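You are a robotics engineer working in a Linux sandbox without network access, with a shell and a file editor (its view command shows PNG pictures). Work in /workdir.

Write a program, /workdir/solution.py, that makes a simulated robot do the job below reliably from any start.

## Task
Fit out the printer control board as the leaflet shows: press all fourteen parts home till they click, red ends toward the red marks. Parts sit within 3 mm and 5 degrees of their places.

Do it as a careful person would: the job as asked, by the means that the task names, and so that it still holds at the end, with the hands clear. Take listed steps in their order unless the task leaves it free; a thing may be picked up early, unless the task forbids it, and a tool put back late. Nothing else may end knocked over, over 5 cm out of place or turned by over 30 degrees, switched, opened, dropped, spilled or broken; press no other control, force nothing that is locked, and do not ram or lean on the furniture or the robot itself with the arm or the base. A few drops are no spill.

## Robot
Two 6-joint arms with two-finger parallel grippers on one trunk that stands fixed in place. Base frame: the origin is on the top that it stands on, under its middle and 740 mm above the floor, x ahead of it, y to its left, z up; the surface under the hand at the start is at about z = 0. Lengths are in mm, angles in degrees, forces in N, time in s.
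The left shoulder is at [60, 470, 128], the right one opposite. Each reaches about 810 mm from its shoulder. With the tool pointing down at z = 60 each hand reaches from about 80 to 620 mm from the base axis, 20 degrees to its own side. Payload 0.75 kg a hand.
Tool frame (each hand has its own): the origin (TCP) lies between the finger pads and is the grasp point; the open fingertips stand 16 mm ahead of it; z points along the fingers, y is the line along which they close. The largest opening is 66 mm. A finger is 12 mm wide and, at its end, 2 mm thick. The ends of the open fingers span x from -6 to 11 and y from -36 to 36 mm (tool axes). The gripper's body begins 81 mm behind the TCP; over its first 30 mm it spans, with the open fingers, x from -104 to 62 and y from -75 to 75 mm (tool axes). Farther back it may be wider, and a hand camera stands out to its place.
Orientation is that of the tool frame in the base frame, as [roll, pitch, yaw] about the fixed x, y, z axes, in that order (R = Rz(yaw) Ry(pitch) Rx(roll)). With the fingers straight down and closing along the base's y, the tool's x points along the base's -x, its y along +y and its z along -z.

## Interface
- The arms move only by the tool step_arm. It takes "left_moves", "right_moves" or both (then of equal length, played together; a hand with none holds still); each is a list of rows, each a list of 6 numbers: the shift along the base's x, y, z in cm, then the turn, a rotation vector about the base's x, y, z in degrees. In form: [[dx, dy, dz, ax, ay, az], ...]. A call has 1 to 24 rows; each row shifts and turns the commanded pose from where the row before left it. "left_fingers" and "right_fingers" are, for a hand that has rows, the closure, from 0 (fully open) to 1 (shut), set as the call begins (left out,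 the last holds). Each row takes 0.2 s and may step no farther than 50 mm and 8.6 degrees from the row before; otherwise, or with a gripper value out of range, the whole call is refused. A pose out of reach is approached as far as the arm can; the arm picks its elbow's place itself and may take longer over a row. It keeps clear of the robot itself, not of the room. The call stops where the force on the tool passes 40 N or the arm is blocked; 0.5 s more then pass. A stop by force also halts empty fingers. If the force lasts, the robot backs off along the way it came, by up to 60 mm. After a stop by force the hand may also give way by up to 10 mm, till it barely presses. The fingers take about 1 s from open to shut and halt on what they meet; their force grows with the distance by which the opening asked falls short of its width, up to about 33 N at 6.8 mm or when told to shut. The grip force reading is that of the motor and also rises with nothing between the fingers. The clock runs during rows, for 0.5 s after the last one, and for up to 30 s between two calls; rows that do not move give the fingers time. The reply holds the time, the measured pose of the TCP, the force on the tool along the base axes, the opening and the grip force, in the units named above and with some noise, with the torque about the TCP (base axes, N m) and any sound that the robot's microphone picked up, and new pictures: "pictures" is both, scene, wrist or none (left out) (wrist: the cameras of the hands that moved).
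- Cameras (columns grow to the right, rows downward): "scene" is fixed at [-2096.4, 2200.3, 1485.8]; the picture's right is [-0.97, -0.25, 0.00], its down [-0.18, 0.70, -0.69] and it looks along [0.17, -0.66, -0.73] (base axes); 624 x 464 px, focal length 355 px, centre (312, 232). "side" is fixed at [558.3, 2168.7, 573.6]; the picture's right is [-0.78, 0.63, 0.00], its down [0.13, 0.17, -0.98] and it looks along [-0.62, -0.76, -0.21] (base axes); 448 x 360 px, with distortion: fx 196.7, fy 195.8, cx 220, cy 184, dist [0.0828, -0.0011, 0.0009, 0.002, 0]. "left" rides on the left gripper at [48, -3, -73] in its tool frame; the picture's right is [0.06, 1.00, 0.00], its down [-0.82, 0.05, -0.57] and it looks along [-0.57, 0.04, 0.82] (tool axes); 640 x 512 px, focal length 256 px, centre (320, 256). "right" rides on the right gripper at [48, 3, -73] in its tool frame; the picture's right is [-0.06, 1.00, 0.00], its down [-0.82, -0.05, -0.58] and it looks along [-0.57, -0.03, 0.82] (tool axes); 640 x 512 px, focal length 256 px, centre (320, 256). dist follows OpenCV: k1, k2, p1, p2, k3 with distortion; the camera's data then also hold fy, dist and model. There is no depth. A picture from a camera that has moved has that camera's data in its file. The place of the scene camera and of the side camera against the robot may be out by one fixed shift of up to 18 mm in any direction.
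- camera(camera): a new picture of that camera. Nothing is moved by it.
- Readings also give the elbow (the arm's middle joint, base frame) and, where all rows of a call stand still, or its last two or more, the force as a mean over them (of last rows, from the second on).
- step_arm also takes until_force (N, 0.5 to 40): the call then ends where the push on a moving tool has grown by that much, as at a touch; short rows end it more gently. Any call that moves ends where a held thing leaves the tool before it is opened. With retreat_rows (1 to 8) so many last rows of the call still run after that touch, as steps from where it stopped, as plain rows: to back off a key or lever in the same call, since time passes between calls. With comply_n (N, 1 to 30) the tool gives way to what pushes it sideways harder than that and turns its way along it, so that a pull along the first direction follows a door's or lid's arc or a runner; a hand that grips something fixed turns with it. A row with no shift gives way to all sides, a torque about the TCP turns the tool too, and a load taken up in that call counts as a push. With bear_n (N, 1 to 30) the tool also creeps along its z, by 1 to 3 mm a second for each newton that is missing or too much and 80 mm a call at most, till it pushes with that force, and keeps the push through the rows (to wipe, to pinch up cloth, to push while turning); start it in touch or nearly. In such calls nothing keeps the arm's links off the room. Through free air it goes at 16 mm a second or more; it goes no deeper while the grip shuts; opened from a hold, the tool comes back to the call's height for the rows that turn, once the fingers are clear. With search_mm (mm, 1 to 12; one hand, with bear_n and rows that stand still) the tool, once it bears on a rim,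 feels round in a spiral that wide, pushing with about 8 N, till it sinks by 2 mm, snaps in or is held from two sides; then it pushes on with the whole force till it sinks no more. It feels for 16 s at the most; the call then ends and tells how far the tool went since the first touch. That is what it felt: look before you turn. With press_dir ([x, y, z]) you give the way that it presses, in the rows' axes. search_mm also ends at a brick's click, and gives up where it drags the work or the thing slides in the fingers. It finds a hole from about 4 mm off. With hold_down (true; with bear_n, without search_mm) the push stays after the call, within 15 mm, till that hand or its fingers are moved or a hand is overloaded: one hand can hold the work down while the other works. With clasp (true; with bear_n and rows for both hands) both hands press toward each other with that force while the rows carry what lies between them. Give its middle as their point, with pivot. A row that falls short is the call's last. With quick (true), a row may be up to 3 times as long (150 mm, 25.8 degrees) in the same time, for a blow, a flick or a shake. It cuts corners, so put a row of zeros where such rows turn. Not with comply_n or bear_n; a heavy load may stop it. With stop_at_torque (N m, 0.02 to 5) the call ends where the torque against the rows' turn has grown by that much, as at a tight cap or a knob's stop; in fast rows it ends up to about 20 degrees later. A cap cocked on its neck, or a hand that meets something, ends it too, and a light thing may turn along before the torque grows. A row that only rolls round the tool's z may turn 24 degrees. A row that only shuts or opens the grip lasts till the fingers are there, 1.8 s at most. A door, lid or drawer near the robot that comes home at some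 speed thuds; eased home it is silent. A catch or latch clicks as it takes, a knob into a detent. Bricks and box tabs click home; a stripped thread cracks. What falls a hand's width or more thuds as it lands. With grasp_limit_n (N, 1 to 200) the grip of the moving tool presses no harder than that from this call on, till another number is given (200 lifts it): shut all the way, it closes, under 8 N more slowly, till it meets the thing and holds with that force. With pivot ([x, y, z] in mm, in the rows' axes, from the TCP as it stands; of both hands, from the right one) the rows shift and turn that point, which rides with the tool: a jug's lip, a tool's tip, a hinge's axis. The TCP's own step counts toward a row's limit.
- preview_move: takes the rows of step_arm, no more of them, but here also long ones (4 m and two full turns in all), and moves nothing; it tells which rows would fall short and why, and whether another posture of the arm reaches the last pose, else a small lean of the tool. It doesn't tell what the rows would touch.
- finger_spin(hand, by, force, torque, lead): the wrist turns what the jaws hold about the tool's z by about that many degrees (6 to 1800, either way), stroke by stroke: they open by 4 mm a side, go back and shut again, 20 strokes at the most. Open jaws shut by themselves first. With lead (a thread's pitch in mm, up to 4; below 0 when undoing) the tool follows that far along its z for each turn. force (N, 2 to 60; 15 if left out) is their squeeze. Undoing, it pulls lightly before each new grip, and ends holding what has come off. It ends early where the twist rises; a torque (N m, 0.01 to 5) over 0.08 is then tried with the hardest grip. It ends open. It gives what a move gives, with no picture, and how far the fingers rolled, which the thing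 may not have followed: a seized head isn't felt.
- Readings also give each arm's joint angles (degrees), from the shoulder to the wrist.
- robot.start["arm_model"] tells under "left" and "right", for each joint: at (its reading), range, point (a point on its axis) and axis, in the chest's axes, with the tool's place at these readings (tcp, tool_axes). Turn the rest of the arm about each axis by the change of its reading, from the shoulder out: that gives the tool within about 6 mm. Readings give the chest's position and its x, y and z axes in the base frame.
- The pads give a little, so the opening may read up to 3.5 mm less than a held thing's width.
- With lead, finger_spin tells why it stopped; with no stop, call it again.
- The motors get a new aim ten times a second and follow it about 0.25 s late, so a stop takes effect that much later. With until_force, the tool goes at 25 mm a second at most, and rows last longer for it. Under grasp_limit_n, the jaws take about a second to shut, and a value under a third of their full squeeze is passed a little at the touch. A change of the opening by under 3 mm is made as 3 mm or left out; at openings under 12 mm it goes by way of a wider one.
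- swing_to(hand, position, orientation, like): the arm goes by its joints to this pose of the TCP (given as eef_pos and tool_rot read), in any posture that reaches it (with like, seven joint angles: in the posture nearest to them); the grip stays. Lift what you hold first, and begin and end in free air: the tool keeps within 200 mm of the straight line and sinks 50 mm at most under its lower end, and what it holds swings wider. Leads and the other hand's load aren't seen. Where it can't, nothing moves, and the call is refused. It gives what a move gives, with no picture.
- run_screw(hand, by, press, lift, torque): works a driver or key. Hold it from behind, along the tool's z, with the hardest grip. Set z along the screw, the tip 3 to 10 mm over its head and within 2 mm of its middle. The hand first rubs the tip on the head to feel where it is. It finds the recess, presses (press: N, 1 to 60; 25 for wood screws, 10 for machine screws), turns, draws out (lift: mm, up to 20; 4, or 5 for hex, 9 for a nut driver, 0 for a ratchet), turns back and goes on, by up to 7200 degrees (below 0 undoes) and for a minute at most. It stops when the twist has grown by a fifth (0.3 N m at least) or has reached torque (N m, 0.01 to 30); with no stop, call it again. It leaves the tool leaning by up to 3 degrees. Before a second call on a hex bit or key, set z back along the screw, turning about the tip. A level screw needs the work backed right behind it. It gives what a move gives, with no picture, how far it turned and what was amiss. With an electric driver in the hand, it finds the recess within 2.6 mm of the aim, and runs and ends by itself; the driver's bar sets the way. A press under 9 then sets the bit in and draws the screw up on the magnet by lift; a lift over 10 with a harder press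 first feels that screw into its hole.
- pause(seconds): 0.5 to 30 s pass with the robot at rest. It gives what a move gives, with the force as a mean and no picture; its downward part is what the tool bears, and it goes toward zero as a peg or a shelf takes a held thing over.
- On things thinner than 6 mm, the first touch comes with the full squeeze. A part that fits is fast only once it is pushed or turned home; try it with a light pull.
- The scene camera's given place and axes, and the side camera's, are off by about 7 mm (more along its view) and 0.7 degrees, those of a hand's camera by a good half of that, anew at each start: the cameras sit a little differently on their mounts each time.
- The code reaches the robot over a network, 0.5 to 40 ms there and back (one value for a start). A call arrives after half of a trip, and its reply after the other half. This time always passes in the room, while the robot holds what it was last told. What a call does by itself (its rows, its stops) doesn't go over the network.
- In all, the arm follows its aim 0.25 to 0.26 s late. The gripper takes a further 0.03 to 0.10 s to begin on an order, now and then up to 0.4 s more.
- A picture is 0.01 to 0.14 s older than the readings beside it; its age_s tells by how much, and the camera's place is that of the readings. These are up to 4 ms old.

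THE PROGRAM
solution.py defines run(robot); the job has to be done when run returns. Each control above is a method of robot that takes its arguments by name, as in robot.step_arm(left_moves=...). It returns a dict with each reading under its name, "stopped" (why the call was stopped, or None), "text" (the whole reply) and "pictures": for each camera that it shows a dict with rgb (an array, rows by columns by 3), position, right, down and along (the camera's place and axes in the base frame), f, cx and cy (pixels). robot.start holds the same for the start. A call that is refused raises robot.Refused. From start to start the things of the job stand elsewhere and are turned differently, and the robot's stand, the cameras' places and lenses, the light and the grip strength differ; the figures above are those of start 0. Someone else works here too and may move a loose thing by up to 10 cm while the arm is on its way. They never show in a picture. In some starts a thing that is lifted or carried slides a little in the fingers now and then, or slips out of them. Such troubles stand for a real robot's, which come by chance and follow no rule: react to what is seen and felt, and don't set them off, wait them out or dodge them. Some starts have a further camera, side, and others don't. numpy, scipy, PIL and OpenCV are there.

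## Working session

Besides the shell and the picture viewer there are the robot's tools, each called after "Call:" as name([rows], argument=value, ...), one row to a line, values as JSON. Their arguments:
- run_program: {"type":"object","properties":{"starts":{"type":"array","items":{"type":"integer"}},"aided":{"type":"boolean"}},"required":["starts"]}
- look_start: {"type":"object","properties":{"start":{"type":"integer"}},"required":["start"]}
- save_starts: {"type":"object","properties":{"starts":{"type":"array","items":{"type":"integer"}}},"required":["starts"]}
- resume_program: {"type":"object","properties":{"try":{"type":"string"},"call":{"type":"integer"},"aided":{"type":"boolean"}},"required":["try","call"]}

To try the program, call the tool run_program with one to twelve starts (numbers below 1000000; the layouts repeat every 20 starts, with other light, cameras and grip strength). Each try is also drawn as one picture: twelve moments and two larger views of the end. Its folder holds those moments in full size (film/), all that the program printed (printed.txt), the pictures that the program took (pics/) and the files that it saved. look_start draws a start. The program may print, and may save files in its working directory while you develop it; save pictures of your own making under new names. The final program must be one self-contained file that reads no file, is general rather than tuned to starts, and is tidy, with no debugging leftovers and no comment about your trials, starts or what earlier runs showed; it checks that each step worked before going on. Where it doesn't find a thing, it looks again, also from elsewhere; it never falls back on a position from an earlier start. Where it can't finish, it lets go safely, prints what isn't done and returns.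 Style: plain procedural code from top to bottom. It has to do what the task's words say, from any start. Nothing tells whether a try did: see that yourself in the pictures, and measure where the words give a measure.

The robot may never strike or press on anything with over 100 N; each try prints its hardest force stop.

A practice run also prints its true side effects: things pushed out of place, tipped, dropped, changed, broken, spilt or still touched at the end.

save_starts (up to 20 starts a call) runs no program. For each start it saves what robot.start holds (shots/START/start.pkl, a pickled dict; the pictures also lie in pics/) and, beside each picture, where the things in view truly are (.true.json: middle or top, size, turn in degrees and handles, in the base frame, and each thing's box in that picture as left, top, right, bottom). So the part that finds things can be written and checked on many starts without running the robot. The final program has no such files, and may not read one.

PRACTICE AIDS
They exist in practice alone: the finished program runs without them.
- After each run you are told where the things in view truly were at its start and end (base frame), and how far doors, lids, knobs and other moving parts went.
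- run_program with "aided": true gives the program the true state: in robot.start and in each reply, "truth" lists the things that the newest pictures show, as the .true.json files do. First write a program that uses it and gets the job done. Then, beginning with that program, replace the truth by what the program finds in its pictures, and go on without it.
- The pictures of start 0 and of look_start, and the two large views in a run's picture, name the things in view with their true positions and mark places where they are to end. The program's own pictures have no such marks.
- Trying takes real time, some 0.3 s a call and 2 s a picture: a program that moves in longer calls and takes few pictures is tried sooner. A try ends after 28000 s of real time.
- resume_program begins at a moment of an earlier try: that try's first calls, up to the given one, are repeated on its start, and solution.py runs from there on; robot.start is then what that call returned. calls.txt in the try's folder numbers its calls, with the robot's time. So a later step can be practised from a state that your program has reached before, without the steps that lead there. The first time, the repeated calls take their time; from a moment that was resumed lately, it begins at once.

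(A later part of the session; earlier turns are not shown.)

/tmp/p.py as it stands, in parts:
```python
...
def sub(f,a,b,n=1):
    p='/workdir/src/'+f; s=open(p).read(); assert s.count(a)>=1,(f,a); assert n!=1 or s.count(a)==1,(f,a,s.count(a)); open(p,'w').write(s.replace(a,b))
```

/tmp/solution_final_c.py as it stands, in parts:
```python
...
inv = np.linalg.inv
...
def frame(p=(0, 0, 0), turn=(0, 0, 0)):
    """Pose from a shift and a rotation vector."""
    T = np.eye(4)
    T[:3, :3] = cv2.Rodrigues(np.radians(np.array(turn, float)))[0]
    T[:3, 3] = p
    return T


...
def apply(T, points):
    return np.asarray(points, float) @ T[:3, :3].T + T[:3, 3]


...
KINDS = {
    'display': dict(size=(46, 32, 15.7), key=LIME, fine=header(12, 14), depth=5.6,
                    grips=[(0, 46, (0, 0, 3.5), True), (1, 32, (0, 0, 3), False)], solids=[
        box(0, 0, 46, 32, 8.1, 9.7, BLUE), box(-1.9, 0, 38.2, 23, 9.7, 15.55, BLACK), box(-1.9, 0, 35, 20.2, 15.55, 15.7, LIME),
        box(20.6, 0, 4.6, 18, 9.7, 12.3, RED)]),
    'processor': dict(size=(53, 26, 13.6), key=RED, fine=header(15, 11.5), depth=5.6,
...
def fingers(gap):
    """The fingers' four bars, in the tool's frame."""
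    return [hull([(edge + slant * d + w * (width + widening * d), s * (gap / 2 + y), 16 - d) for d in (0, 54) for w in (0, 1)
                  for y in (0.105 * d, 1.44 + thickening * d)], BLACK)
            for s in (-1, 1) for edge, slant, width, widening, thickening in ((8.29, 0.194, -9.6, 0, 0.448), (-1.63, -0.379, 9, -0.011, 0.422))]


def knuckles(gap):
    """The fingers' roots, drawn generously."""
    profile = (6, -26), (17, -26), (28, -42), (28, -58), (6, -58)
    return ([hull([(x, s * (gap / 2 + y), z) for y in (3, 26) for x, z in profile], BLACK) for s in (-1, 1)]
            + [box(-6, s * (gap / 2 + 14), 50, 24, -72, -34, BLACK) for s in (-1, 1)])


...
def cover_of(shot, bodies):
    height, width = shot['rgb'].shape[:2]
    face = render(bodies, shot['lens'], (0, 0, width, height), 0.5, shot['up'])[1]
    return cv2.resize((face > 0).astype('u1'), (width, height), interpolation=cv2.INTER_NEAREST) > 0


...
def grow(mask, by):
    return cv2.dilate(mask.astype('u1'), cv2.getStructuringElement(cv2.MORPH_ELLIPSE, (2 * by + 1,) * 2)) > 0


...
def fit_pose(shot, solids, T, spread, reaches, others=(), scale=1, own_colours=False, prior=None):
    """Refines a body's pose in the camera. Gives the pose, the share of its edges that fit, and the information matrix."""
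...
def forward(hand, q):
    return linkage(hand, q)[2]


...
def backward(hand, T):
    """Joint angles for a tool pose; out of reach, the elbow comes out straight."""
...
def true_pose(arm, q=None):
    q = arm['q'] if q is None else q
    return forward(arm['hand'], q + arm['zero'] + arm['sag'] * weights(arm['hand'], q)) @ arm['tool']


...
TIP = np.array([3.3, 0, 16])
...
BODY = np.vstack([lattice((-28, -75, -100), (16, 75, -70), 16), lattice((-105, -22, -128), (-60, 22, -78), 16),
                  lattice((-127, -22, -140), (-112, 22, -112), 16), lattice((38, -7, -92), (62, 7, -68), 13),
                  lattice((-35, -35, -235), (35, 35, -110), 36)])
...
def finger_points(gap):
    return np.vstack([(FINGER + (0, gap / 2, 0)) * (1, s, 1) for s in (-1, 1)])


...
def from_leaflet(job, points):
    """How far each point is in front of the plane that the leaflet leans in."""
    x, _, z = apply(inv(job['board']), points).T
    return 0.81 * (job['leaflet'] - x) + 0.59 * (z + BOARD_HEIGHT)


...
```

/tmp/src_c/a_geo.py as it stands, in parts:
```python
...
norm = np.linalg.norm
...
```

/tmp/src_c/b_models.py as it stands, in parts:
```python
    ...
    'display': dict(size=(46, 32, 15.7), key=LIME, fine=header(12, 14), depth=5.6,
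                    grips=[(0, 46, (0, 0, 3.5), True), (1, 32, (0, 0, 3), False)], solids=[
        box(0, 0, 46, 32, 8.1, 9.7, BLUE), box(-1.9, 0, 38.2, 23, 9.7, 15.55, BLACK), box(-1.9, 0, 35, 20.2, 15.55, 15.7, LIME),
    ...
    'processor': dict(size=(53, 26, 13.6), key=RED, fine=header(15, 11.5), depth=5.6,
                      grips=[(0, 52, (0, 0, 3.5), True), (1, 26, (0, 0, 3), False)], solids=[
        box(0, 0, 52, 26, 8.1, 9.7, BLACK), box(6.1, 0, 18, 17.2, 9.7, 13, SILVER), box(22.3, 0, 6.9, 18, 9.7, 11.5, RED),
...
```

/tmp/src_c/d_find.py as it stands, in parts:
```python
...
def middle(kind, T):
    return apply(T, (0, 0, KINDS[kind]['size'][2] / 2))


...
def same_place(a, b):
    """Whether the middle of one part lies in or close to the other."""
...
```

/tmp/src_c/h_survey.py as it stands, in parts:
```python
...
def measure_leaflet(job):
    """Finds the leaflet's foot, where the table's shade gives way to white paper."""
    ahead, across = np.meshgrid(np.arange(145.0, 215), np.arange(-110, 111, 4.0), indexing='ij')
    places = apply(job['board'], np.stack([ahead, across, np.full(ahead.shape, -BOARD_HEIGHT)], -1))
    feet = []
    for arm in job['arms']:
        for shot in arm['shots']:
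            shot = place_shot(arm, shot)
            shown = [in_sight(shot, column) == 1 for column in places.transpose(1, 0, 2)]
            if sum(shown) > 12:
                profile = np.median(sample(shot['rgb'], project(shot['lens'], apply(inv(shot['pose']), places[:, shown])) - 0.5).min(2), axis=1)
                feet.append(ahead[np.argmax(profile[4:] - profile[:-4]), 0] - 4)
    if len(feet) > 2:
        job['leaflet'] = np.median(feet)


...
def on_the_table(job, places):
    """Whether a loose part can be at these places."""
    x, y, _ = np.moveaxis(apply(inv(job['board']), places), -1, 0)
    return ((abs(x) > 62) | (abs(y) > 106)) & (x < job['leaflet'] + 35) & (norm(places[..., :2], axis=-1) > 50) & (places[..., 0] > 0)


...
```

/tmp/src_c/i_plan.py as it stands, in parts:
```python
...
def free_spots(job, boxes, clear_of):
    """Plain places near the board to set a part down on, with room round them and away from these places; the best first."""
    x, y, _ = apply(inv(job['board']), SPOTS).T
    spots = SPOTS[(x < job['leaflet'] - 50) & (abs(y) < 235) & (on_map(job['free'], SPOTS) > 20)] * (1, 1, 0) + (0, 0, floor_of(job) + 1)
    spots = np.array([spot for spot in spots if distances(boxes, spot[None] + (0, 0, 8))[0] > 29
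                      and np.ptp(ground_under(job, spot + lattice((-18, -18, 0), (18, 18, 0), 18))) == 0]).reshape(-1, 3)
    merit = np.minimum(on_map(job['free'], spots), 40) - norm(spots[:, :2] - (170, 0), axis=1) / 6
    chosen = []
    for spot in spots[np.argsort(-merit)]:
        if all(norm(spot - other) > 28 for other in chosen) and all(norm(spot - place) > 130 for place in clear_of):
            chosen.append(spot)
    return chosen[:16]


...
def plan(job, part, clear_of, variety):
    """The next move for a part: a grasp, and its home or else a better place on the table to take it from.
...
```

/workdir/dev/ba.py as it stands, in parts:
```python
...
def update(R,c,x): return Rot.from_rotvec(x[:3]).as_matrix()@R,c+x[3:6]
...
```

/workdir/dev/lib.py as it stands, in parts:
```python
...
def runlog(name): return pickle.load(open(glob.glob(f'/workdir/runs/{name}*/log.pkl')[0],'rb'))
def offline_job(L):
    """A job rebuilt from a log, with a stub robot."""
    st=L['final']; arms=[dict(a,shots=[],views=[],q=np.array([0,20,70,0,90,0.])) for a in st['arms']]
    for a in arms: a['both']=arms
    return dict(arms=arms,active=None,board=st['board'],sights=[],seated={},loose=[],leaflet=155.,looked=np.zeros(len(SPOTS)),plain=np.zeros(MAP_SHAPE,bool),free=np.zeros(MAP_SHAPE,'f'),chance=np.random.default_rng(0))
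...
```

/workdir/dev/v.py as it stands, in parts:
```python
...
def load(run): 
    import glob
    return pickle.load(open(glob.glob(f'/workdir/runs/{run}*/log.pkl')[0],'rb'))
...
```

```bash
cd /workdir; head -12 runs/038_start225/trace.txt | cut -c1-200; cat > /tmp/t_grip.py <<'E'
import sys,pickle,cv2,numpy as np
sys.path.insert(0,'/workdir')
exec(open('/tmp/solution_final_c.py').read())
np.set_printoptions(suppress=True,precision=1)
L=pickle.load(open('runs/038_start225/log.pkl','rb'))
s=[s for s in L['shots'] if 'held' in s][0]
arm=L['final']['arms'][1]; C=inv(arm['mount'])
for name,rgb in (('rerun',cv2.imdecode(s['png'],1)),('failed',cv2.imread('runs/037_start225/pics/076_right.png')[...,::-1])):
    shot=dict(rgb=rgb.astype('f'),lens=s['lens'],pose=s['pose'],up=s['pose'][2,:3],gap=s['gap'])
    shot['hidden']=grow(cover_of(shot,[(knuckles(s['gap']),C)]),3)
    best=None
    for dz in (-3,0,3):
      for dx in (-3,0,3):
        T,e,_=fit_pose(shot,KINDS['display']['solids'],C@frame((dx,0,dz))@s['held']['pose'],[3,3,3,4,4,4],(6,4,3,2,2),[(fingers(s['gap']+.8),C)],2,True)
        if not best or e>best[0]: best=e,T
    P=arm['mount']@best[1]
    print(name,round(best[0],2),apply(inv(P),TIP),P[:3,:3].round(2).tolist())
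E
./py /tmp/t_grip.py
```

```text
[49/26] ==== 0 display
[52/28] examine right display [ 348.6 -307.4    7.2] t9.1 -> display [ 348.9 -307.8    6.4] t10.8
[52/28] pick right w 46 gap 61 tilt 0 cost 0.4 home tip [0.  0.  3.5]
[55/30]   held fit 0.56 [] [ 0.1  0.  -0.1]   tip [ 0.2 -0.1  2.6] gap 45.0
[58/31]   held fit 0.62 match 0.75  [-0.  -0.1 -0.2]   tip [ 0.1 -0.1  2.5] gap 45.0
[63/31]   press True 3 [ 0.  -0.1  5.   0.1  0.3  0.1] [-0.8  0.2 -1.1  0.9  1.6  0.1] 45.0 [-1.7 -3.7 -2.7]
[65/31] ==== 1 processor
[67/33] examine right processor [ 271.6 -321.5    6. ] t9.6 -> processor [ 273.1 -320.9    5.7] t10.2
[67/33] pick right w 52 gap 66 tilt 0 cost 0.3 home tip [-0.   0.   3.5]
[70/35]   held fit 0.44 [] [-0.1  0.2  0. ]   tip [-0.3 -0.4  2.6] gap 51.2
[72/36]   held fit 0.61 match 0.66  [-0.3  0.6  0.1]   tip [-0.5 -0.6  3.2] gap 51.2
[79/36]   press True 3 [ 0.6  0.8  4.3 -0.   0.2 -0.3] [-0.5  0.9 -1.6  0.6  1.4  0.1] 51.5 [-4.3 -4.5 -3. ]
rerun 0.56 [0.2 0.  2.7] [[0.0, 1.0, -0.0], [1.0, -0.0, 0.01], [0.01, -0.0, -1.0]]
failed 0.53 [0.2 0.2 4.1] [[-0.0, 1.0, -0.01], [1.0, -0.0, -0.01], [-0.01, -0.01, -1.0]]
```

```bash
cd /workdir; python3 - <<'E'
import glob,re,numpy as np
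rows=[]
for f in sorted(glob.glob('runs/0[2-3]*/trace.txt')):
    if int(f[5:8])<25 or f[5:8] in('034','035','036'): continue
    kind=None;pressed=False;n=0
    for l in open(f):
        m=re.search(r'==== (\d+) (.*)',l)
        if m: kind=m.group(2)
        if ' pick ' in l: pressed=False;n=0
        if '  press' in l: pressed=True
        if 'held fit' in l:
            n+=1
            if n>1 and not pressed and 'match' in l:
                v=re.findall(r'\[([^\]]*)\]',l)
                d=np.array(v[-2].split(),float); rows.append((f[5:-10],kind,d,l.split('match')[1][:6]))
print(len(rows))
for r in rows:
    if np.hypot(*r[2][:2])>2.2: print(*r)
E
```

```text
652
025_start81 processor [-0.3  3.1 -0. ]  0.49 
025_start85 terminal [1.  2.5 0.1]  0.62 
027_start91 display [-0.7  4.1 -0. ]  0.66 
027_start91 display [-0.2  4.  -0.1]  0.52 
027_start91 driver [0.2 2.2 0. ]  0.71 
030_start161 driver [ 0.2  2.3 -0. ]  0.56 
031_start161 terminal [ 0.2  2.3 -0. ]  0.55 
038_start225 terminal [-0.1  2.2  0. ]  0.78 
```

```bash
cd /workdir; python3 - <<'E'
import glob,re,numpy as np,collections
R=collections.defaultdict(list)
for f in sorted(glob.glob('runs/0[2-3]*/trace.txt')):
    if int(f[5:8])<22: continue
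    kind=None;pressed=False;n=0
    for l in open(f):
        m=re.search(r'==== (\d+) (.*)',l)
        if m: kind=m.group(2)
        if ' pick ' in l: pressed=False;n=0
        if '  press' in l: pressed=True
        if 'held fit' in l:
            n+=1
            if n>1 and not pressed and 'match' in l:
                v=re.findall(r'\[([^\]]*)\]',l)
                try: d=np.array(v[-2].split(),float); R[f[5:-10]].append((kind,d))
                except Exception as e: pass
for k,v in R.items():
    s=[f'{a[:4]}{d[1]:.1f}' for a,d in v if d[1]>1.0]
    if s: print(k,len(v),*s)
print(len(R))
E
grep -n -A14 "==== 0" runs/027_start91/trace.txt | cut -c1-160
```

```text
022_start70 16 driv1.3
025_start81 24 disp1.4 proc3.1 rela1.7
025_start85 16 term2.5
026_start89 18 disp1.9
027_start91 18 disp4.1 disp4.0 driv2.2
029_start141 20 driv1.8
030_start155 18 driv1.3
030_start161 16 driv2.3
031_start161 30 term1.4 term1.3 term2.3
032_start161 26 rela2.1
034_start12 32 proc3.9 driv1.1
035_start47 35 driv1.2
036_start103 32 driv2.1 rela1.2 term2.4
036_start109 26 rela1.1
038_start225 16 rela2.1 term2.2
48
1:[44/26] ==== 0 display
2-[46/28] examine right display [ 136.7 -150.7    8. ] t9.5 -> display [ 137.8 -150.8    7. ] t9.9
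3-[46/28] pick right w 46 gap 61 tilt 8 cost 0.4 home tip [ 0.  -0.   3.5]
4-[50/30]   held fit 0.00 [] [-0.  0. -0.]   tip [-0.   1.1  2.3] gap 45.0
5-[51/31]   held fit 0.00 match 0.66  [-0.7  4.1 -0. ] SLID  tip [0.  1.2 6.5] gap 45.0
6-[53/32]   held fit 0.44 match 0.52  [-0.2  4.  -0.1] SLID  tip [ 0.2  0.8 10.4] gap 44.7
7-[59/32]   press True 3 [-0.2  0.   6.1 -0.  -0.2 -0.1] [-1.3  0.1 -2.1  1.9  4.1 -0.1] 44.7 [-2.8 -8.  -1.3]
8-[61/32] ==== 1 processor
9-[65/34] examine left processor [330.2 225.5   7. ] t11.1 -> processor [331.1 224.3   8.3] t12.5
10-[65/34] pick left w 52 gap 66 tilt 0 cost 0.4 home tip [-0.  -0.   3.5]
11-[68/36]   held fit 0.47 [] [-0.2  0.7  0. ]   tip [-0.4 -0.4  3.1] gap 51.3
12-[70/37]   held fit 0.68 match 0.58  [-0.2  0.6  0. ]   tip [-0.5 -0.6  3.8] gap 51.3
13-[75/37]   press True 3 [-1.   0.5  4.4 -0.   0.3 -0.2] [ 0.4  0.6 -1.7  0.7 -1.2  0.1] 51.3 [-2.8  4.5 -1.8]
14-[77/37] ==== 2 driver
15-[79/39] examine left driver [476.9 174.7  11.8] t12.2 -> driver [477.2 174.9  13.5] t11.9
```

```bash
cd /workdir; cat > /tmp/t_leaf.py <<'E'
import sys,pickle,cv2,numpy as np,json,glob,os
exec(open('/tmp/solution_final_c.py').read())
np.set_printoptions(suppress=True,precision=1)
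L=pickle.load(open('runs/038_start221/log.pkl','rb'))
job=dict(L['final']); print('leaflet',job['leaflet'],job['board'][:3,3])
def cam(f):
    d=json.load(open(f)); T=frame(d['position']); T[:3,:3]=Rotation.from_matrix(np.array([d['right'],d['down'],d['along']]).T).as_matrix(); return T
P=L['plays']
M={}
for arm in job['arms']:
    h=arm['hand']; s=[s for s in L['shots'] if s['hand']==h][0]
    fs=sorted(glob.glob(f'runs/038_start221/pics/*_{h}.json'))
    fs=[f for f in fs if 'true' not in f]
    M[h]=inv(forward(h,s['q']))@cam(fs[1]); print(M[h][:3,3])
for f in sorted(glob.glob('runs/037_start221/pics/*.json')):
    h=f.split('_')[-1][:-5]
    if h not in M: continue
    arm=job['arms'][h=='right']; q=backward(h,cam(f)@inv(M[h])); T=true_pose(arm,q)
    d=from_leaflet(job,apply(T,BODY)); d2=from_leaflet(job,apply(T,finger_points(30)))
    if min(d.min(),d2.min())<18: print(os.path.basename(f),round(d.min(),1),BODY[d.argmin()],round(d2.min(),1),T[:3,3],T[:3,2].round(2))
print('rerun')
for s in L['shots'][20:]:
    arm=job['arms'][s['hand']=='right']; T=true_pose(arm,s['q']); d=from_leaflet(job,apply(T,BODY))
    if d.min()<18: print(s['n'],round(d.min(),1),BODY[d.argmin()],T[:3,3])
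for f in sorted(glob.glob('runs/03[0-8]*/log.pkl'))[:14]:
    L=pickle.load(open(f,'rb')); t=[x for s in L['shots'] for x in (s['truth'] or []) if 'leaflet' in str(x.get('name',''))]
    print(f,L['final']['leaflet'],L['final']['board'][:3,3],t and t[0])
E
./py /tmp/t_leaf.py 2>&1 | cut -c1-260
```

```text
leaflet 177.0 [349.5  47.2  19.5]
[ 46.9  -3.  -73. ]
[ 47.3   1.8 -72.3]
209_left.json 3.5 [ 16.  75. -70.] 10.2 [494.4  94.9  29.4] [-0.2 -0.2 -1. ]
210_left.json 14.2 [ 16.  75. -70.] 21.3 [492.8  97.2  46.7] [-0.2 -0.2 -0.9]
374_left.json 43.1 [-105.   22.  -78.] 12.6 [508.7  46.2  23.5] [ 0.4 -0.  -0.9]
rerun
runs/030_start155/log.pkl 178.0 [346.4 -53.9  18.6] {'name': 'leaflet', 'centre': [619.0, -52.0, 133.0], 'size': [420.0, 193.0, 265.0], 'yaw': -90.0, 'tilt': 0, 'foot_top_z': [0.0, 265.0]}
runs/030_start156/log.pkl 170.0 [337.7 -50.1  17.1] {'name': 'leaflet', 'centre': [611.0, -130.0, 133.0], 'size': [420.0, 193.0, 265.0], 'yaw': -90.0, 'tilt': 0, 'foot_top_z': [0.0, 265.0]}
runs/030_start161/log.pkl 174.0 [348.4  46.3  20.3] {'name': 'leaflet', 'centre': [616.0, 66.0, 133.0], 'size': [420.0, 193.0, 265.0], 'yaw': -89.0, 'tilt': 0, 'foot_top_z': [0.0, 265.0]}
runs/030_start168/log.pkl 181.0 [345.8   2.1  18. ] {'name': 'leaflet', 'centre': [623.0, -19.0, 133.0], 'size': [420.0, 193.0, 265.0], 'yaw': -90.0, 'tilt': 0, 'foot_top_z': [0.0, 265.0]}
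runs/031_start161/log.pkl 176.0 [348.9  46.7  20.1] {'name': 'leaflet', 'centre': [616.0, 66.0, 133.0], 'size': [420.0, 193.0, 265.0], 'yaw': -89.0, 'tilt': 0, 'foot_top_z': [0.0, 265.0]}
runs/031_start162/log.pkl 178.0 [340.9  50.4  16.8] {'name': 'leaflet', 'centre': [620.0, 73.0, 133.0], 'size': [420.0, 193.0, 265.0], 'yaw': -89.0, 'tilt': 0, 'foot_top_z': [0.0, 265.0]}
runs/031_start163/log.pkl 177.0 [341.7  47.6  19.4] {'name': 'leaflet', 'centre': [619.0, 48.0, 133.0], 'size': [420.0, 193.0, 265.0], 'yaw': -90.0, 'tilt': 0, 'foot_top_z': [0.0, 265.0]}
runs/032_start161/log.pkl 175.0 [349.1  46.8  19.9] {'name': 'leaflet', 'centre': [616.0, 66.0, 133.0], 'size': [420.0, 193.0, 265.0], 'yaw': -89.0, 'tilt': 0, 'foot_top_z': [0.0, 265.0]}
runs/032_start181/log.pkl 176.0 [349.2  46.9  20. ] {'name': 'leaflet', 'centre': [616.0, 66.0, 133.0], 'size': [420.0, 193.0, 265.0], 'yaw': -89.0, 'tilt': 0, 'foot_top_z': [0.0, 265.0]}
runs/032_start187/log.pkl 176.0 [348.   97.7  20.1] {'name': 'leaflet', 'centre': [616.0, 112.0, 133.0], 'size': [420.0, 193.0, 265.0], 'yaw': -90.0, 'tilt': 0, 'foot_top_z': [0.0, 265.0]}
runs/034_start12/log.pkl 164.0 [340.6  47.1  19.2] {'name': 'leaflet', 'centre': [605.0, 10.0, 133.0], 'size': [420.0, 193.0, 265.0], 'yaw': -91.0, 'tilt': 0, 'foot_top_z': [0.0, 265.0]}
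runs/034_start35/log.pkl 177.0 [347.4 -53.9  18.7] {'name': 'leaflet', 'centre': [619.0, -52.0, 133.0], 'size': [420.0, 193.0, 265.0], 'yaw': -90.0, 'tilt': 0, 'foot_top_z': [0.0, 265.0]}
runs/035_start32/log.pkl 163.5 [340.8  47.2  19.5] {'name': 'leaflet', 'centre': [605.0, 10.0, 133.0], 'size': [420.0, 193.0, 265.0], 'yaw': -91.0, 'tilt': 0, 'foot_top_z': [0.0, 265.0]}
runs/035_start47/log.pkl 176.0 [347.8  97.7  19.3] {'name': 'leaflet', 'centre': [616.0, 112.0, 133.0], 'size': [420.0, 193.0, 265.0], 'yaw': -90.0, 'tilt': 0, 'foot_top_z': [0.0, 265.0]}
```

```bash
cd /workdir; cat dev/t_margin.py; echo ------; cat dev/t_plan6.py; echo -----; cat /tmp/two.sh; cat /tmp/p.py
```

```text
from lib import *
import collections
st=collections.defaultdict(list)
for name in sys.argv[1:]:
    L=runlog(name); B=L['final']['board']
    leaf=[(n,t['centre']) for n,s in enumerate(L['shots']) for t in ((s['truth']['things'] if isinstance(s['truth'],dict) else s['truth']) or []) if t['name']=='leaflet' and abs(t['centre'][1]-B[1,3])<150]
    for (n0,a),(n1,b) in zip(leaf,leaf[1:]):
        if norm(np.array(a)-b)>1.5: print(name,'leaflet',n0,n1,a,b)
    for i,(kind,home) in sorted(L['final']['seated'].items()):
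        p=middle(kind,B@home); seq=[]
        for n,s in enumerate(L['shots']):
            t=true_near(L,n,kind,p)
            if t and norm(np.array(t['centre'])-p)<5:
                yaw=0 if kind=='knob' else (t['yaw']+90+180)%360-180 if kind in('display','processor','driver') else (t['yaw']+90+90)%180-90
                seq.append((n,round(yaw),t['tilt']))
        if seq:
            st[kind].append(np.hypot(*seq[-1][1:]))
            if np.hypot(*seq[-1][1:])>2.9: print(name,i,kind,[b for a,b in zip([(0,99,99)]+seq,seq) if a[1:]!=b[1:]])
for k,v in st.items(): print(k,len(v),np.bincount(np.round(v).astype(int)))
------
from lib import *
cv2.setNumThreads(1)
for name in sys.argv[1:]:
    L=runlog(name); rng=np.random.default_rng(len(name)+int(name.split('start')[1]))
    for kind,rest in [('driver',r) for r,_ in RESTS['driver'][1:]]+[('relay',ON_HEAD),('terminal',ON_HEAD)]:
        s=next(s for s in L['shots'] if s.get('found') and s['found']['kind']==kind); st=s['state']
        job=offline_job(L); job.update(board=st['board'],leaflet=st['leaflet'],seated=dict(st['seated']),free=L['job']['free'].copy())
        others=[p for p in st['loose'] if not same_place(p,s['found'])]; job['loose']=others
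        while True:
            p=middle(kind,s['found']['pose'])+np.r_[rng.uniform(-70,70,2),0]
            if distances(obstacles(job),p[None])[0]>18 and on_the_table(job,p) and p[0]<520: break
        T=grounded(job,kind,resting(kind,rest,p,rng.uniform(0,360)))[0]; out=[]; t0=time.time()
        for step in range(5):
            part=dict(kind=kind,pose=T,trust=10); job['loose']=others+[part]; o=plan(job,part,[],0)
            out.append('NONE' if not o else f"{o['cost']:.0f}w{o['width']:.0f}"+('' if 'home' in o else 's'))
            if not o or 'home' in o: break
            about=frame(middle(kind,o['place'])); T=grounded(job,kind,about@levelled(kind,o['place'],np.zeros(3))@inv(o['place'])@inv(about)@o['place'])[0]
        print(name[4:],kind,rest[:2],p[:2].round(),*out,'%.0fs'%(time.time()-t0),flush=True)
-----
#!/bin/bash
# two.sh script runs...
cd /workdir; S=$1; shift; R=("$@"); A=(); B=(); for i in "${!R[@]}"; do if (( i%2 )); then A+=(${R[$i]}); else B+=(${R[$i]}); fi; done
timeout 565 ./py $S "${A[@]}" > /tmp/h1.txt 2>&1 &  timeout 565 ./py $S "${B[@]}" > /tmp/h2.txt 2>&1; wait; cat /tmp/h1.txt /tmp/h2.txt > /tmp/h.txt; wc -l < /tmp/h.txt
import re
def sub(f,a,b,n=1):
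    p='/workdir/src/'+f; s=open(p).read(); assert s.count(a)>=1,(f,a); assert n!=1 or s.count(a)==1,(f,a,s.count(a)); open(p,'w').write(s.replace(a,b))
```

```bash
cd /workdir; cat dev/lib.py | head -40; cat > dev/t_leaf.py <<'E'
from lib import *
import lib
cv2.setNumThreads(1)
for name in sys.argv[1:]:
    L=runlog(name); seen=[]
    for s in L['shots']:
        p=s.get('found')
        if not p: continue
        st=s['state']; m=middle(p['kind'],p['pose'])
        if m[0]<455 or any(norm(m-o)<20 for o in seen): continue
        seen.append(m); out=[]
        for margin in (0,6,10,14):
            job=offline_job(L); job.update(board=st['board'],leaflet=st['leaflet']-margin/0.81,seated=dict(st['seated']),free=L['job']['free'].copy())
            part=dict(p); job['loose']=[q for q in st['loose'] if not same_place(q,p)]+[part]
            o=plan(job,part,[],0)
            if not o: out.append('NONE'); continue
            job['leaflet']=st['leaflet']; T=part['pose']@o['grip']
            out.append(f"{o['cost']:.1f}{'' if 'home' in o else 's'}/{from_leaflet(job,apply(T,BODY)).min():.0f}")
        print(name[4:],p['kind'],m[:2].round(),*out,flush=True)
E
R=$(ls -d runs/0{25,27,29,30,31,32,38}_*/log.pkl | sed 's#runs/##; s#/log.pkl##' | awk -F'start' '{k=$2%20; a[k]=$0} END{for(k in a) print a[k]}'); echo $R | wc -w; ./mk; /tmp/two.sh dev/t_leaf.py $R; cat /tmp/h.txt
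```

```text
import sys,glob,json,pickle,time
for f in sorted(glob.glob(__import__('os').environ.get('SRC','/workdir/src')+'/[a-y]_*.py')): exec(compile(open(f).read(),f,'exec'))
from v import mont,plot,load,pic,ortho
np.set_printoptions(suppress=True,precision=2,linewidth=250)
def camT(p):
    T=np.eye(4); T[:3,:3]=Rotation.from_matrix(np.array([p['right'],p['down'],p['along']]).T).as_matrix(); T[:3,3]=p['position']; return T
def overlay(shot,bodies,window=None,s=2,col=(0,255,255),gamma=.75):
    H,W=shot['rgb'].shape[:2]; u0,v0,u1,v1=window=window or (0,0,W,H)
    near,face,ow,pa,sh=render(bodies,shot['lens'],window,s,shot['up'])
    im=255*(cv2.resize(shot['rgb'][v0:v1,u0:u1],face.shape[::-1],interpolation=cv2.INTER_CUBIC).clip(0,255)/255)**gamma
    e=np.zeros(face.shape,bool); c=(PAINTS[pa]*sh*(1+ow[:,None]*.2))[face]
    e[:,1:]|=abs(c[:,1:]-c[:,:-1]).sum(2)>20; e[1:]|=abs(c[1:]-c[:-1]).sum(2)>20
    im[e]=.4*im[e]+.6*np.array(col); return im.astype('u1')
def fit_to(im,n): return cv2.resize(im,None,fx=n/max(im.shape),fy=n/max(im.shape),interpolation=cv2.INTER_AREA)
def logged(L,n,final=True):
    s=L['shots'][n]; st=L['final'] if final else s['state']
    arm=dict([a for a in st['arms'] if a['hand']==s['hand']][0]); arm['q']=s['q']; arm['gap']=s['gap']
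    return arm,place_shot(arm,dict(rgb=cv2.imdecode(s['png'],1).astype('f'),lens=s['lens'],q=s['q'],gap=s['gap'],n=n))
def runlog(name): return pickle.load(open(glob.glob(f'/workdir/runs/{name}*/log.pkl')[0],'rb'))
def offline_job(L):
    """A job rebuilt from a log, with a stub robot."""
    st=L['final']; arms=[dict(a,shots=[],views=[],q=np.array([0,20,70,0,90,0.])) for a in st['arms']]
    for a in arms: a['both']=arms
    return dict(arms=arms,active=None,board=st['board'],sights=[],seated={},loose=[],leaflet=155.,looked=np.zeros(len(SPOTS)),plain=np.zeros(MAP_SHAPE,bool),free=np.zeros(MAP_SHAPE,'f'),chance=np.random.default_rng(0))
def show_held(L,n,size=260):
    arm,s=logged(L,n,False); h=L['shots'][n]['held']; b=(KINDS[h['kind']]['solids'],inv(arm['mount'])@h['pose'])
    return fit_to(overlay(s,[b],window_of(s,*b,22),4),size)
def show_part(L,n,part,size=260,margin=25):
    arm,s=logged(L,n,False); b=(KINDS[part['kind']]['solids'],inv(s['pose'])@part['pose'])
    return fit_to(overlay(s,[b],window_of(s,*b,margin),4),size)
NAMES={'display':'display module','processor':'processor module','driver':'stepper driver','relay':'plug-in relay','yellow fuse':'yellow fuse','red fuse':'red fuse','knob':'menu knob','terminal':'terminal block'}
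def true_near(L,n,kind,p):
    t=L['shots'][n].get('truth') or []
    t=t['things'] if isinstance(t,dict) else t
    c=[x for x in t if x['name']==NAMES[kind]]
    return min(c,key=lambda x:norm(np.array(x['centre'])-p)) if c else None
def tell(L,n):
    s=L['shots'][n]; arm,sh=logged(L,n,False); h=s['held']; T=true_pose(arm)@h['pose']; p=middle(h['kind'],T); t=true_near(L,n,h['kind'],p)
    return f"{n} {h['kind']} mine {p.round(1)} tilt {np.degrees(np.arccos(T[2,2])):.0f}"+(f" true-mine {(np.array(t['centre'])-p).round(1)} tilt {t['tilt']} yaw {t['yaw']}" if t else '')
def show(L,ns,cols=6,size=290,margin=30):
18
1748 solution.py
34
start221 driver [491.  96.] 0.8/25 0.8/25 0.8/25 1.5/25
start221 yellow fuse [487. -97.] 6.7s/27 6.7s/27 6.7s/27 6.9s/27
start221 terminal [510.  46.] 8.5s/43 8.5s/43 8.5s/43 8.5s/43
start221 terminal [476. -56.] 0.6/43 0.6/43 0.6/43 0.6/43
start163 processor [471. 229.] 0.3/29 0.3/29 0.3/29 0.3/29
start163 red fuse [474.  58.] 7.9s/49 7.9s/49 7.9s/49 8.2s/49
start163 knob [478. 135.] 0.0/25 0.0/25 0.0/25 0.1/33
start163 terminal [ 488. -195.] 0.2/26 0.2/26 0.2/26 0.4/31
start225 driver [489.  22.] 2.0/21 2.0/21 2.2/24 2.2/77
start187 display [472.  25.] 2.4/87 2.4/87 2.4/87 2.4/87
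start187 driver [474. 262.] 0.4/39 0.4/39 0.4/39 0.4/39
start187 terminal [471. 100.] 0.1/40 0.1/40 0.1/40 0.1/40
start89 driver [455. -91.] 0.9/64 0.9/64 0.9/64 0.9/64
start89 knob [477. -11.] 0.5/53 0.5/53 0.5/53 0.5/53
start89 terminal [484.  95.] 0.5/43 0.5/43 0.5/43 0.5/43
start91 driver [477. 175.] 0.2/16 0.3/34 0.3/34 0.3/34
start91 red fuse [479. 123.] 7.1s/28 7.1s/28 7.1s/28 7.3s/28
start91 knob [462.  14.] 0.4/50 0.4/50 0.4/50 0.4/50
start133 driver [457. 167.] 2.6/108 2.6/108 2.6/108 2.6/108
start133 yellow fuse [ 481. -138.] 6.7s/28 6.7s/28 6.7s/28 6.7s/28
start133 relay [474.  77.] 1.8/35 1.8/35 1.8/35 1.8/35
start156 driver [495. 184.] 0.4/16 0.7/24 0.7/24 0.9/31
start156 terminal [456.  49.] 1.7/41 1.7/41 1.7/41 1.7/41
start79 processor [542. 104.] 4.4s/25 4.4s/25 4.4s/25 5.0s/25
start79 red fuse [ 482. -230.] 7.1s/18 7.4s/37 7.4s/37 7.4s/37
start79 terminal [ 457. -276.] 0.0/32 0.0/32 0.0/32 0.0/32
start140 driver [463. -54.] 0.5/26 0.5/26 0.5/26 0.5/31
start84 display [460. 131.] 0.3/42 0.3/42 0.3/42 0.3/42
start84 driver [470. -30.] 1.1/62 1.1/62 1.1/62 1.1/62
start146 relay [478. 250.] 1.1/22 1.1/22 1.6/22 2.4/22
start168 driver [514. 238.] 0.7/14 1.1/22 1.5/28 1.5/28
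start168 terminal [ 465. -113.] 0.3/35 0.3/35 0.3/35 0.3/35
start90 driver [461. 173.] 0.3/32 0.3/32 0.3/32 0.3/32
start92 driver [457. 179.] 0.4/54 0.4/54 0.4/54 0.4/54
```

```bash
cd /workdir; python3 - <<'E'
import sys; sys.path.insert(0,'/tmp')
from p import sub
sub('h_survey.py',"""Finds the leaflet's foot, where the table's shade gives way to white paper.""","""Finds the leaflet's foot, where the table's shade gives way to white paper, and sets a bound a little in front of it.""")
sub('h_survey.py',"profile[:-4]), 0] - 4)","profile[:-4]), 0] - 15)")
sub('h_survey.py',"(x < job['leaflet'] + 35)","(x < job['leaflet'] + 46)")
sub('i_plan.py',"(x < job['leaflet'] - 50)","(x < job['leaflet'] - 39)")
sub('b_models.py',"(0, 46, (0, 0, 3.5), True)","(0, 46, (0, 0, 2), True)")
sub('b_models.py',"(0, 52, (0, 0, 3.5), True)","(0, 52, (0, 0, 2), True)")
E
grep -n "leaflet" src/*.py | cut -c1-170; cat > dev/t_deep.py <<'E'
from lib import *
cv2.setNumThreads(1)
for name in sys.argv[1:]:
    L=runlog(name); seen=[]
    for s in L['shots']:
        p=s.get('found')
        if not p or p['kind'] not in('display','processor') or p['kind'] in seen: continue
        st=s['state']; m=middle(p['kind'],p['pose']); seen.append(p['kind']); out=[]
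        for z in (3.5,2):
            g=KINDS[p['kind']]['grips']; g[0]=(0,g[0][1],(0,0,z),True)
            job=offline_job(L); job.update(board=st['board'],leaflet=st['leaflet']-11*(z==2),seated=dict(st['seated']),free=L['job']['free'].copy())
            part=dict(p); job['loose']=[q for q in st['loose'] if not same_place(q,p)]+[part]
            o=plan(job,part,[],0)
            out.append('NONE' if not o else f"{o['cost']:.1f}{'' if 'home' in o else 's'} w{o['width']} g{o['gap']} z{apply(o['grip'],TIP)[2]:.1f} |")
        print(name[4:],p['kind'],m[:2].round(),*out,flush=True)
E
R=$(ls -d runs/0{21,22,25,27,29,30,31,32,38}_*/log.pkl | sed 's#runs/##; s#/log.pkl##' | awk -F'start' '{k=$2%20; a[k]=$0} END{for(k in a) print a[k]}'); echo $R | wc -w; /tmp/two.sh dev/t_deep.py $R; cat /tmp/h.txt
```

```text
src/b_models.py:53:# The sockets in the order of the leaflet's steps, the low parts of a step first: the kind of part, the middle of the mouth, and the part's turn.
src/f_space.py:82:def from_leaflet(job, points):
src/f_space.py:83:    """How far each point is in front of the plane that the leaflet leans in."""
src/f_space.py:85:    return 0.81 * (job['leaflet'] - x) + 0.59 * (z + BOARD_HEIGHT)
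src/f_space.py:91:    body_room = min(distances(boxes, body).min(), from_leaflet(job, body).min(), body[:, 2].min() - floor_of(job) - 3)
src/f_space.py:125:                     from_leaflet(job, points).min(), points[:, 2].min() - floor_of(job) - 55)
src/h_survey.py:8:def measure_leaflet(job):
src/h_survey.py:9:    """Finds the leaflet's foot, where the table's shade gives way to white paper, and sets a bound a little in front of it."""
src/h_survey.py:21:        job['leaflet'] = np.median(feet)
src/h_survey.py:43:    return ((abs(x) > 62) | (abs(y) > 106)) & (x < job['leaflet'] + 46) & (norm(places[..., :2], axis=-1) > 50) & (places[..., 0] > 0)
src/i_plan.py:93:    spots = SPOTS[(x < job['leaflet'] - 39) & (abs(y) < 235) & (on_map(job['free'], SPOTS) > 20)] * (1, 1, 0) + (0, 0, floor_of(job) + 1)
src/y_run.py:17:    return dict(arms=arms, active=None, board=frame((330, 0, BOARD_HEIGHT)), leaflet=155.0, sights=[], views=[],
src/y_run.py:78:    measure_leaflet(job)
20
40
start221 display [248.  57.] 3.7s w32 g47 z3.0 | 3.7s w32 g47 z3.0 |
start221 processor [166. -59.] 0.2 w52 g66 z3.5 | 0.2 w52 g66 z2.0 |
start163 display [200. -20.] 0.1 w46 g61 z3.5 | 0.1 w46 g61 z2.0 |
start163 processor [471. 229.] 0.3 w52 g66 z3.5 | 0.3 w52 g66 z2.7 |
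start225 display [ 349. -308.] 0.4 w46 g61 z3.5 | 0.4 w46 g61 z2.0 |
start225 processor [ 273. -321.] 0.3 w52 g66 z3.5 | 0.3 w52 g66 z2.0 |
start187 display [472.  25.] 2.4 w46 g61 z3.8 | 2.4 w46 g61 z3.8 |
start187 processor [165. 200.] 0.4 w52 g66 z3.5 | 0.4 w52 g66 z2.0 |
start89 display [ 283. -253.] 0.4 w46 g61 z3.5 | 0.4 w46 g61 z2.4 |
start89 processor [233. 227.] 0.2 w52 g66 z3.5 | 0.2 w52 g66 z2.0 |
start91 display [ 138. -151.] 0.4 w46 g61 z3.5 | 0.4 w46 g61 z2.6 |
start91 processor [331. 224.] 0.4 w52 g66 z3.5 | 0.4 w52 g66 z2.0 |
start133 display [373. -14.] 0.4 w46 g61 z3.5 | 0.4 w46 g61 z2.0 |
start133 processor [447. -17.] 1.4 w52 g66 z3.5 | 1.3 w52 g66 z3.9 |
start155 display [165. 218.] 0.9 w46 g61 z3.5 | 0.9 w46 g61 z3.3 |
start155 processor [442. -62.] 3.6s w26 g41 z3.0 | 3.6s w26 g41 z3.0 |
start77 display [182. 252.] 0.3 w46 g61 z3.5 | 0.3 w46 g61 z2.0 |
start77 processor [116. -60.] 0.4 w52 g66 z3.5 | 0.4 w52 g66 z2.7 |
start79 display [318.  68.] 1.5 w46 g61 z4.0 | 1.5 w46 g61 z4.0 |
start79 processor [542. 104.] 4.4s w52 g66 z4.1 | 4.4s w52 g66 z4.1 |
start140 display [120. -37.] 0.5 w46 g61 z3.5 | 0.5 w46 g61 z2.7 |
start140 processor [ 255. -215.] 4.1 w52 g58 z3.5 | 4.1 w52 g58 z3.1 |
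start162 display [ 250. -229.] 0.3 w46 g61 z3.5 | 0.3 w46 g61 z2.7 |
start162 processor [123. -87.] 0.4 w52 g66 z3.5 | 0.4 w52 g66 z2.0 |
start84 display [460. 131.] 0.3 w46 g61 z3.5 | 0.3 w46 g61 z2.0 |
start84 processor [114.   9.] 2.2 w52 g62 z3.5 | 2.2 w52 g62 z3.4 |
start146 display [138.  28.] 0.1 w46 g61 z3.5 | 0.1 w46 g61 z2.0 |
start146 processor [ 85. 106.] 0.6 w52 g66 z3.5 | 0.5 w52 g66 z2.6 |
start168 display [245. -58.] 3.7s w32 g47 z3.0 | 3.7s w32 g47 z3.0 |
start168 processor [425. 238.] 0.3 w52 g66 z3.5 | 0.3 w52 g66 z3.0 |
start90 display [378. 195.] 0.1 w46 g61 z3.5 | 0.1 w46 g61 z2.0 |
start90 processor [102.  65.] 0.9 w52 g66 z3.5 | 0.9 w52 g66 z3.3 |
start92 display [ 66. -91.] 0.8 w46 g61 z3.5 | 0.9 w46 g61 z2.0 |
start92 processor [186. 295.] 0.2 w52 g66 z3.5 | 0.2 w52 g66 z2.0 |
start74 display [330.  81.] 0.6 w46 g61 z3.5 | 0.6 w46 g61 z3.5 |
start74 processor [ 102. -144.] 0.3 w52 g66 z3.5 | 0.3 w52 g66 z2.0 |
start156 display [ 436. -158.] 3.6s w32 g47 z3.0 | 3.6s w32 g47 z3.0 |
start156 processor [ 159. -259.] 0.1 w52 g66 z3.5 | 0.1 w52 g66 z2.2 |
start78 display [ 187. -264.] 0.1 w46 g61 z3.5 | 0.1 w46 g61 z2.0 |
start78 processor [ 57. -87.] 0.7 w52 g66 z3.5 | 0.7 w52 g66 z3.3 |
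```

```bash
cd /workdir; ./mk; cp solution.py /tmp/solution_final_d.py; diff /tmp/solution_final_c.py solution.py; md5sum solution.py
```

```text
1748 solution.py
100c100
<                     grips=[(0, 46, (0, 0, 3.5), True), (1, 32, (0, 0, 3), False)], solids=[
---
>                     grips=[(0, 46, (0, 0, 2), True), (1, 32, (0, 0, 3), False)], solids=[
104c104
<                       grips=[(0, 52, (0, 0, 3.5), True), (1, 26, (0, 0, 3), False)], solids=[
---
>                       grips=[(0, 52, (0, 0, 2), True), (1, 26, (0, 0, 3), False)], solids=[
1103c1103
<     """Finds the leaflet's foot, where the table's shade gives way to white paper."""
---
>     """Finds the leaflet's foot, where the table's shade gives way to white paper, and sets a bound a little in front of it."""
1113c1113
<                 feet.append(ahead[np.argmax(profile[4:] - profile[:-4]), 0] - 4)
---
>                 feet.append(ahead[np.argmax(profile[4:] - profile[:-4]), 0] - 15)
1137c1137
<     return ((abs(x) > 62) | (abs(y) > 106)) & (x < job['leaflet'] + 35) & (norm(places[..., :2], axis=-1) > 50) & (places[..., 0] > 0)
---
>     return ((abs(x) > 62) | (abs(y) > 106)) & (x < job['leaflet'] + 46) & (norm(places[..., :2], axis=-1) > 50) & (places[..., 0] > 0)
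1356c1356
<     spots = SPOTS[(x < job['leaflet'] - 50) & (abs(y) < 235) & (on_map(job['free'], SPOTS) > 20)] * (1, 1, 0) + (0, 0, floor_of(job) + 1)
---
>     spots = SPOTS[(x < job['leaflet'] - 39) & (abs(y) < 235) & (on_map(job['free'], SPOTS) > 20)] * (1, 1, 0) + (0, 0, floor_of(job) + 1)
ab18e766588a3083984ad72631098e22  solution.py
```

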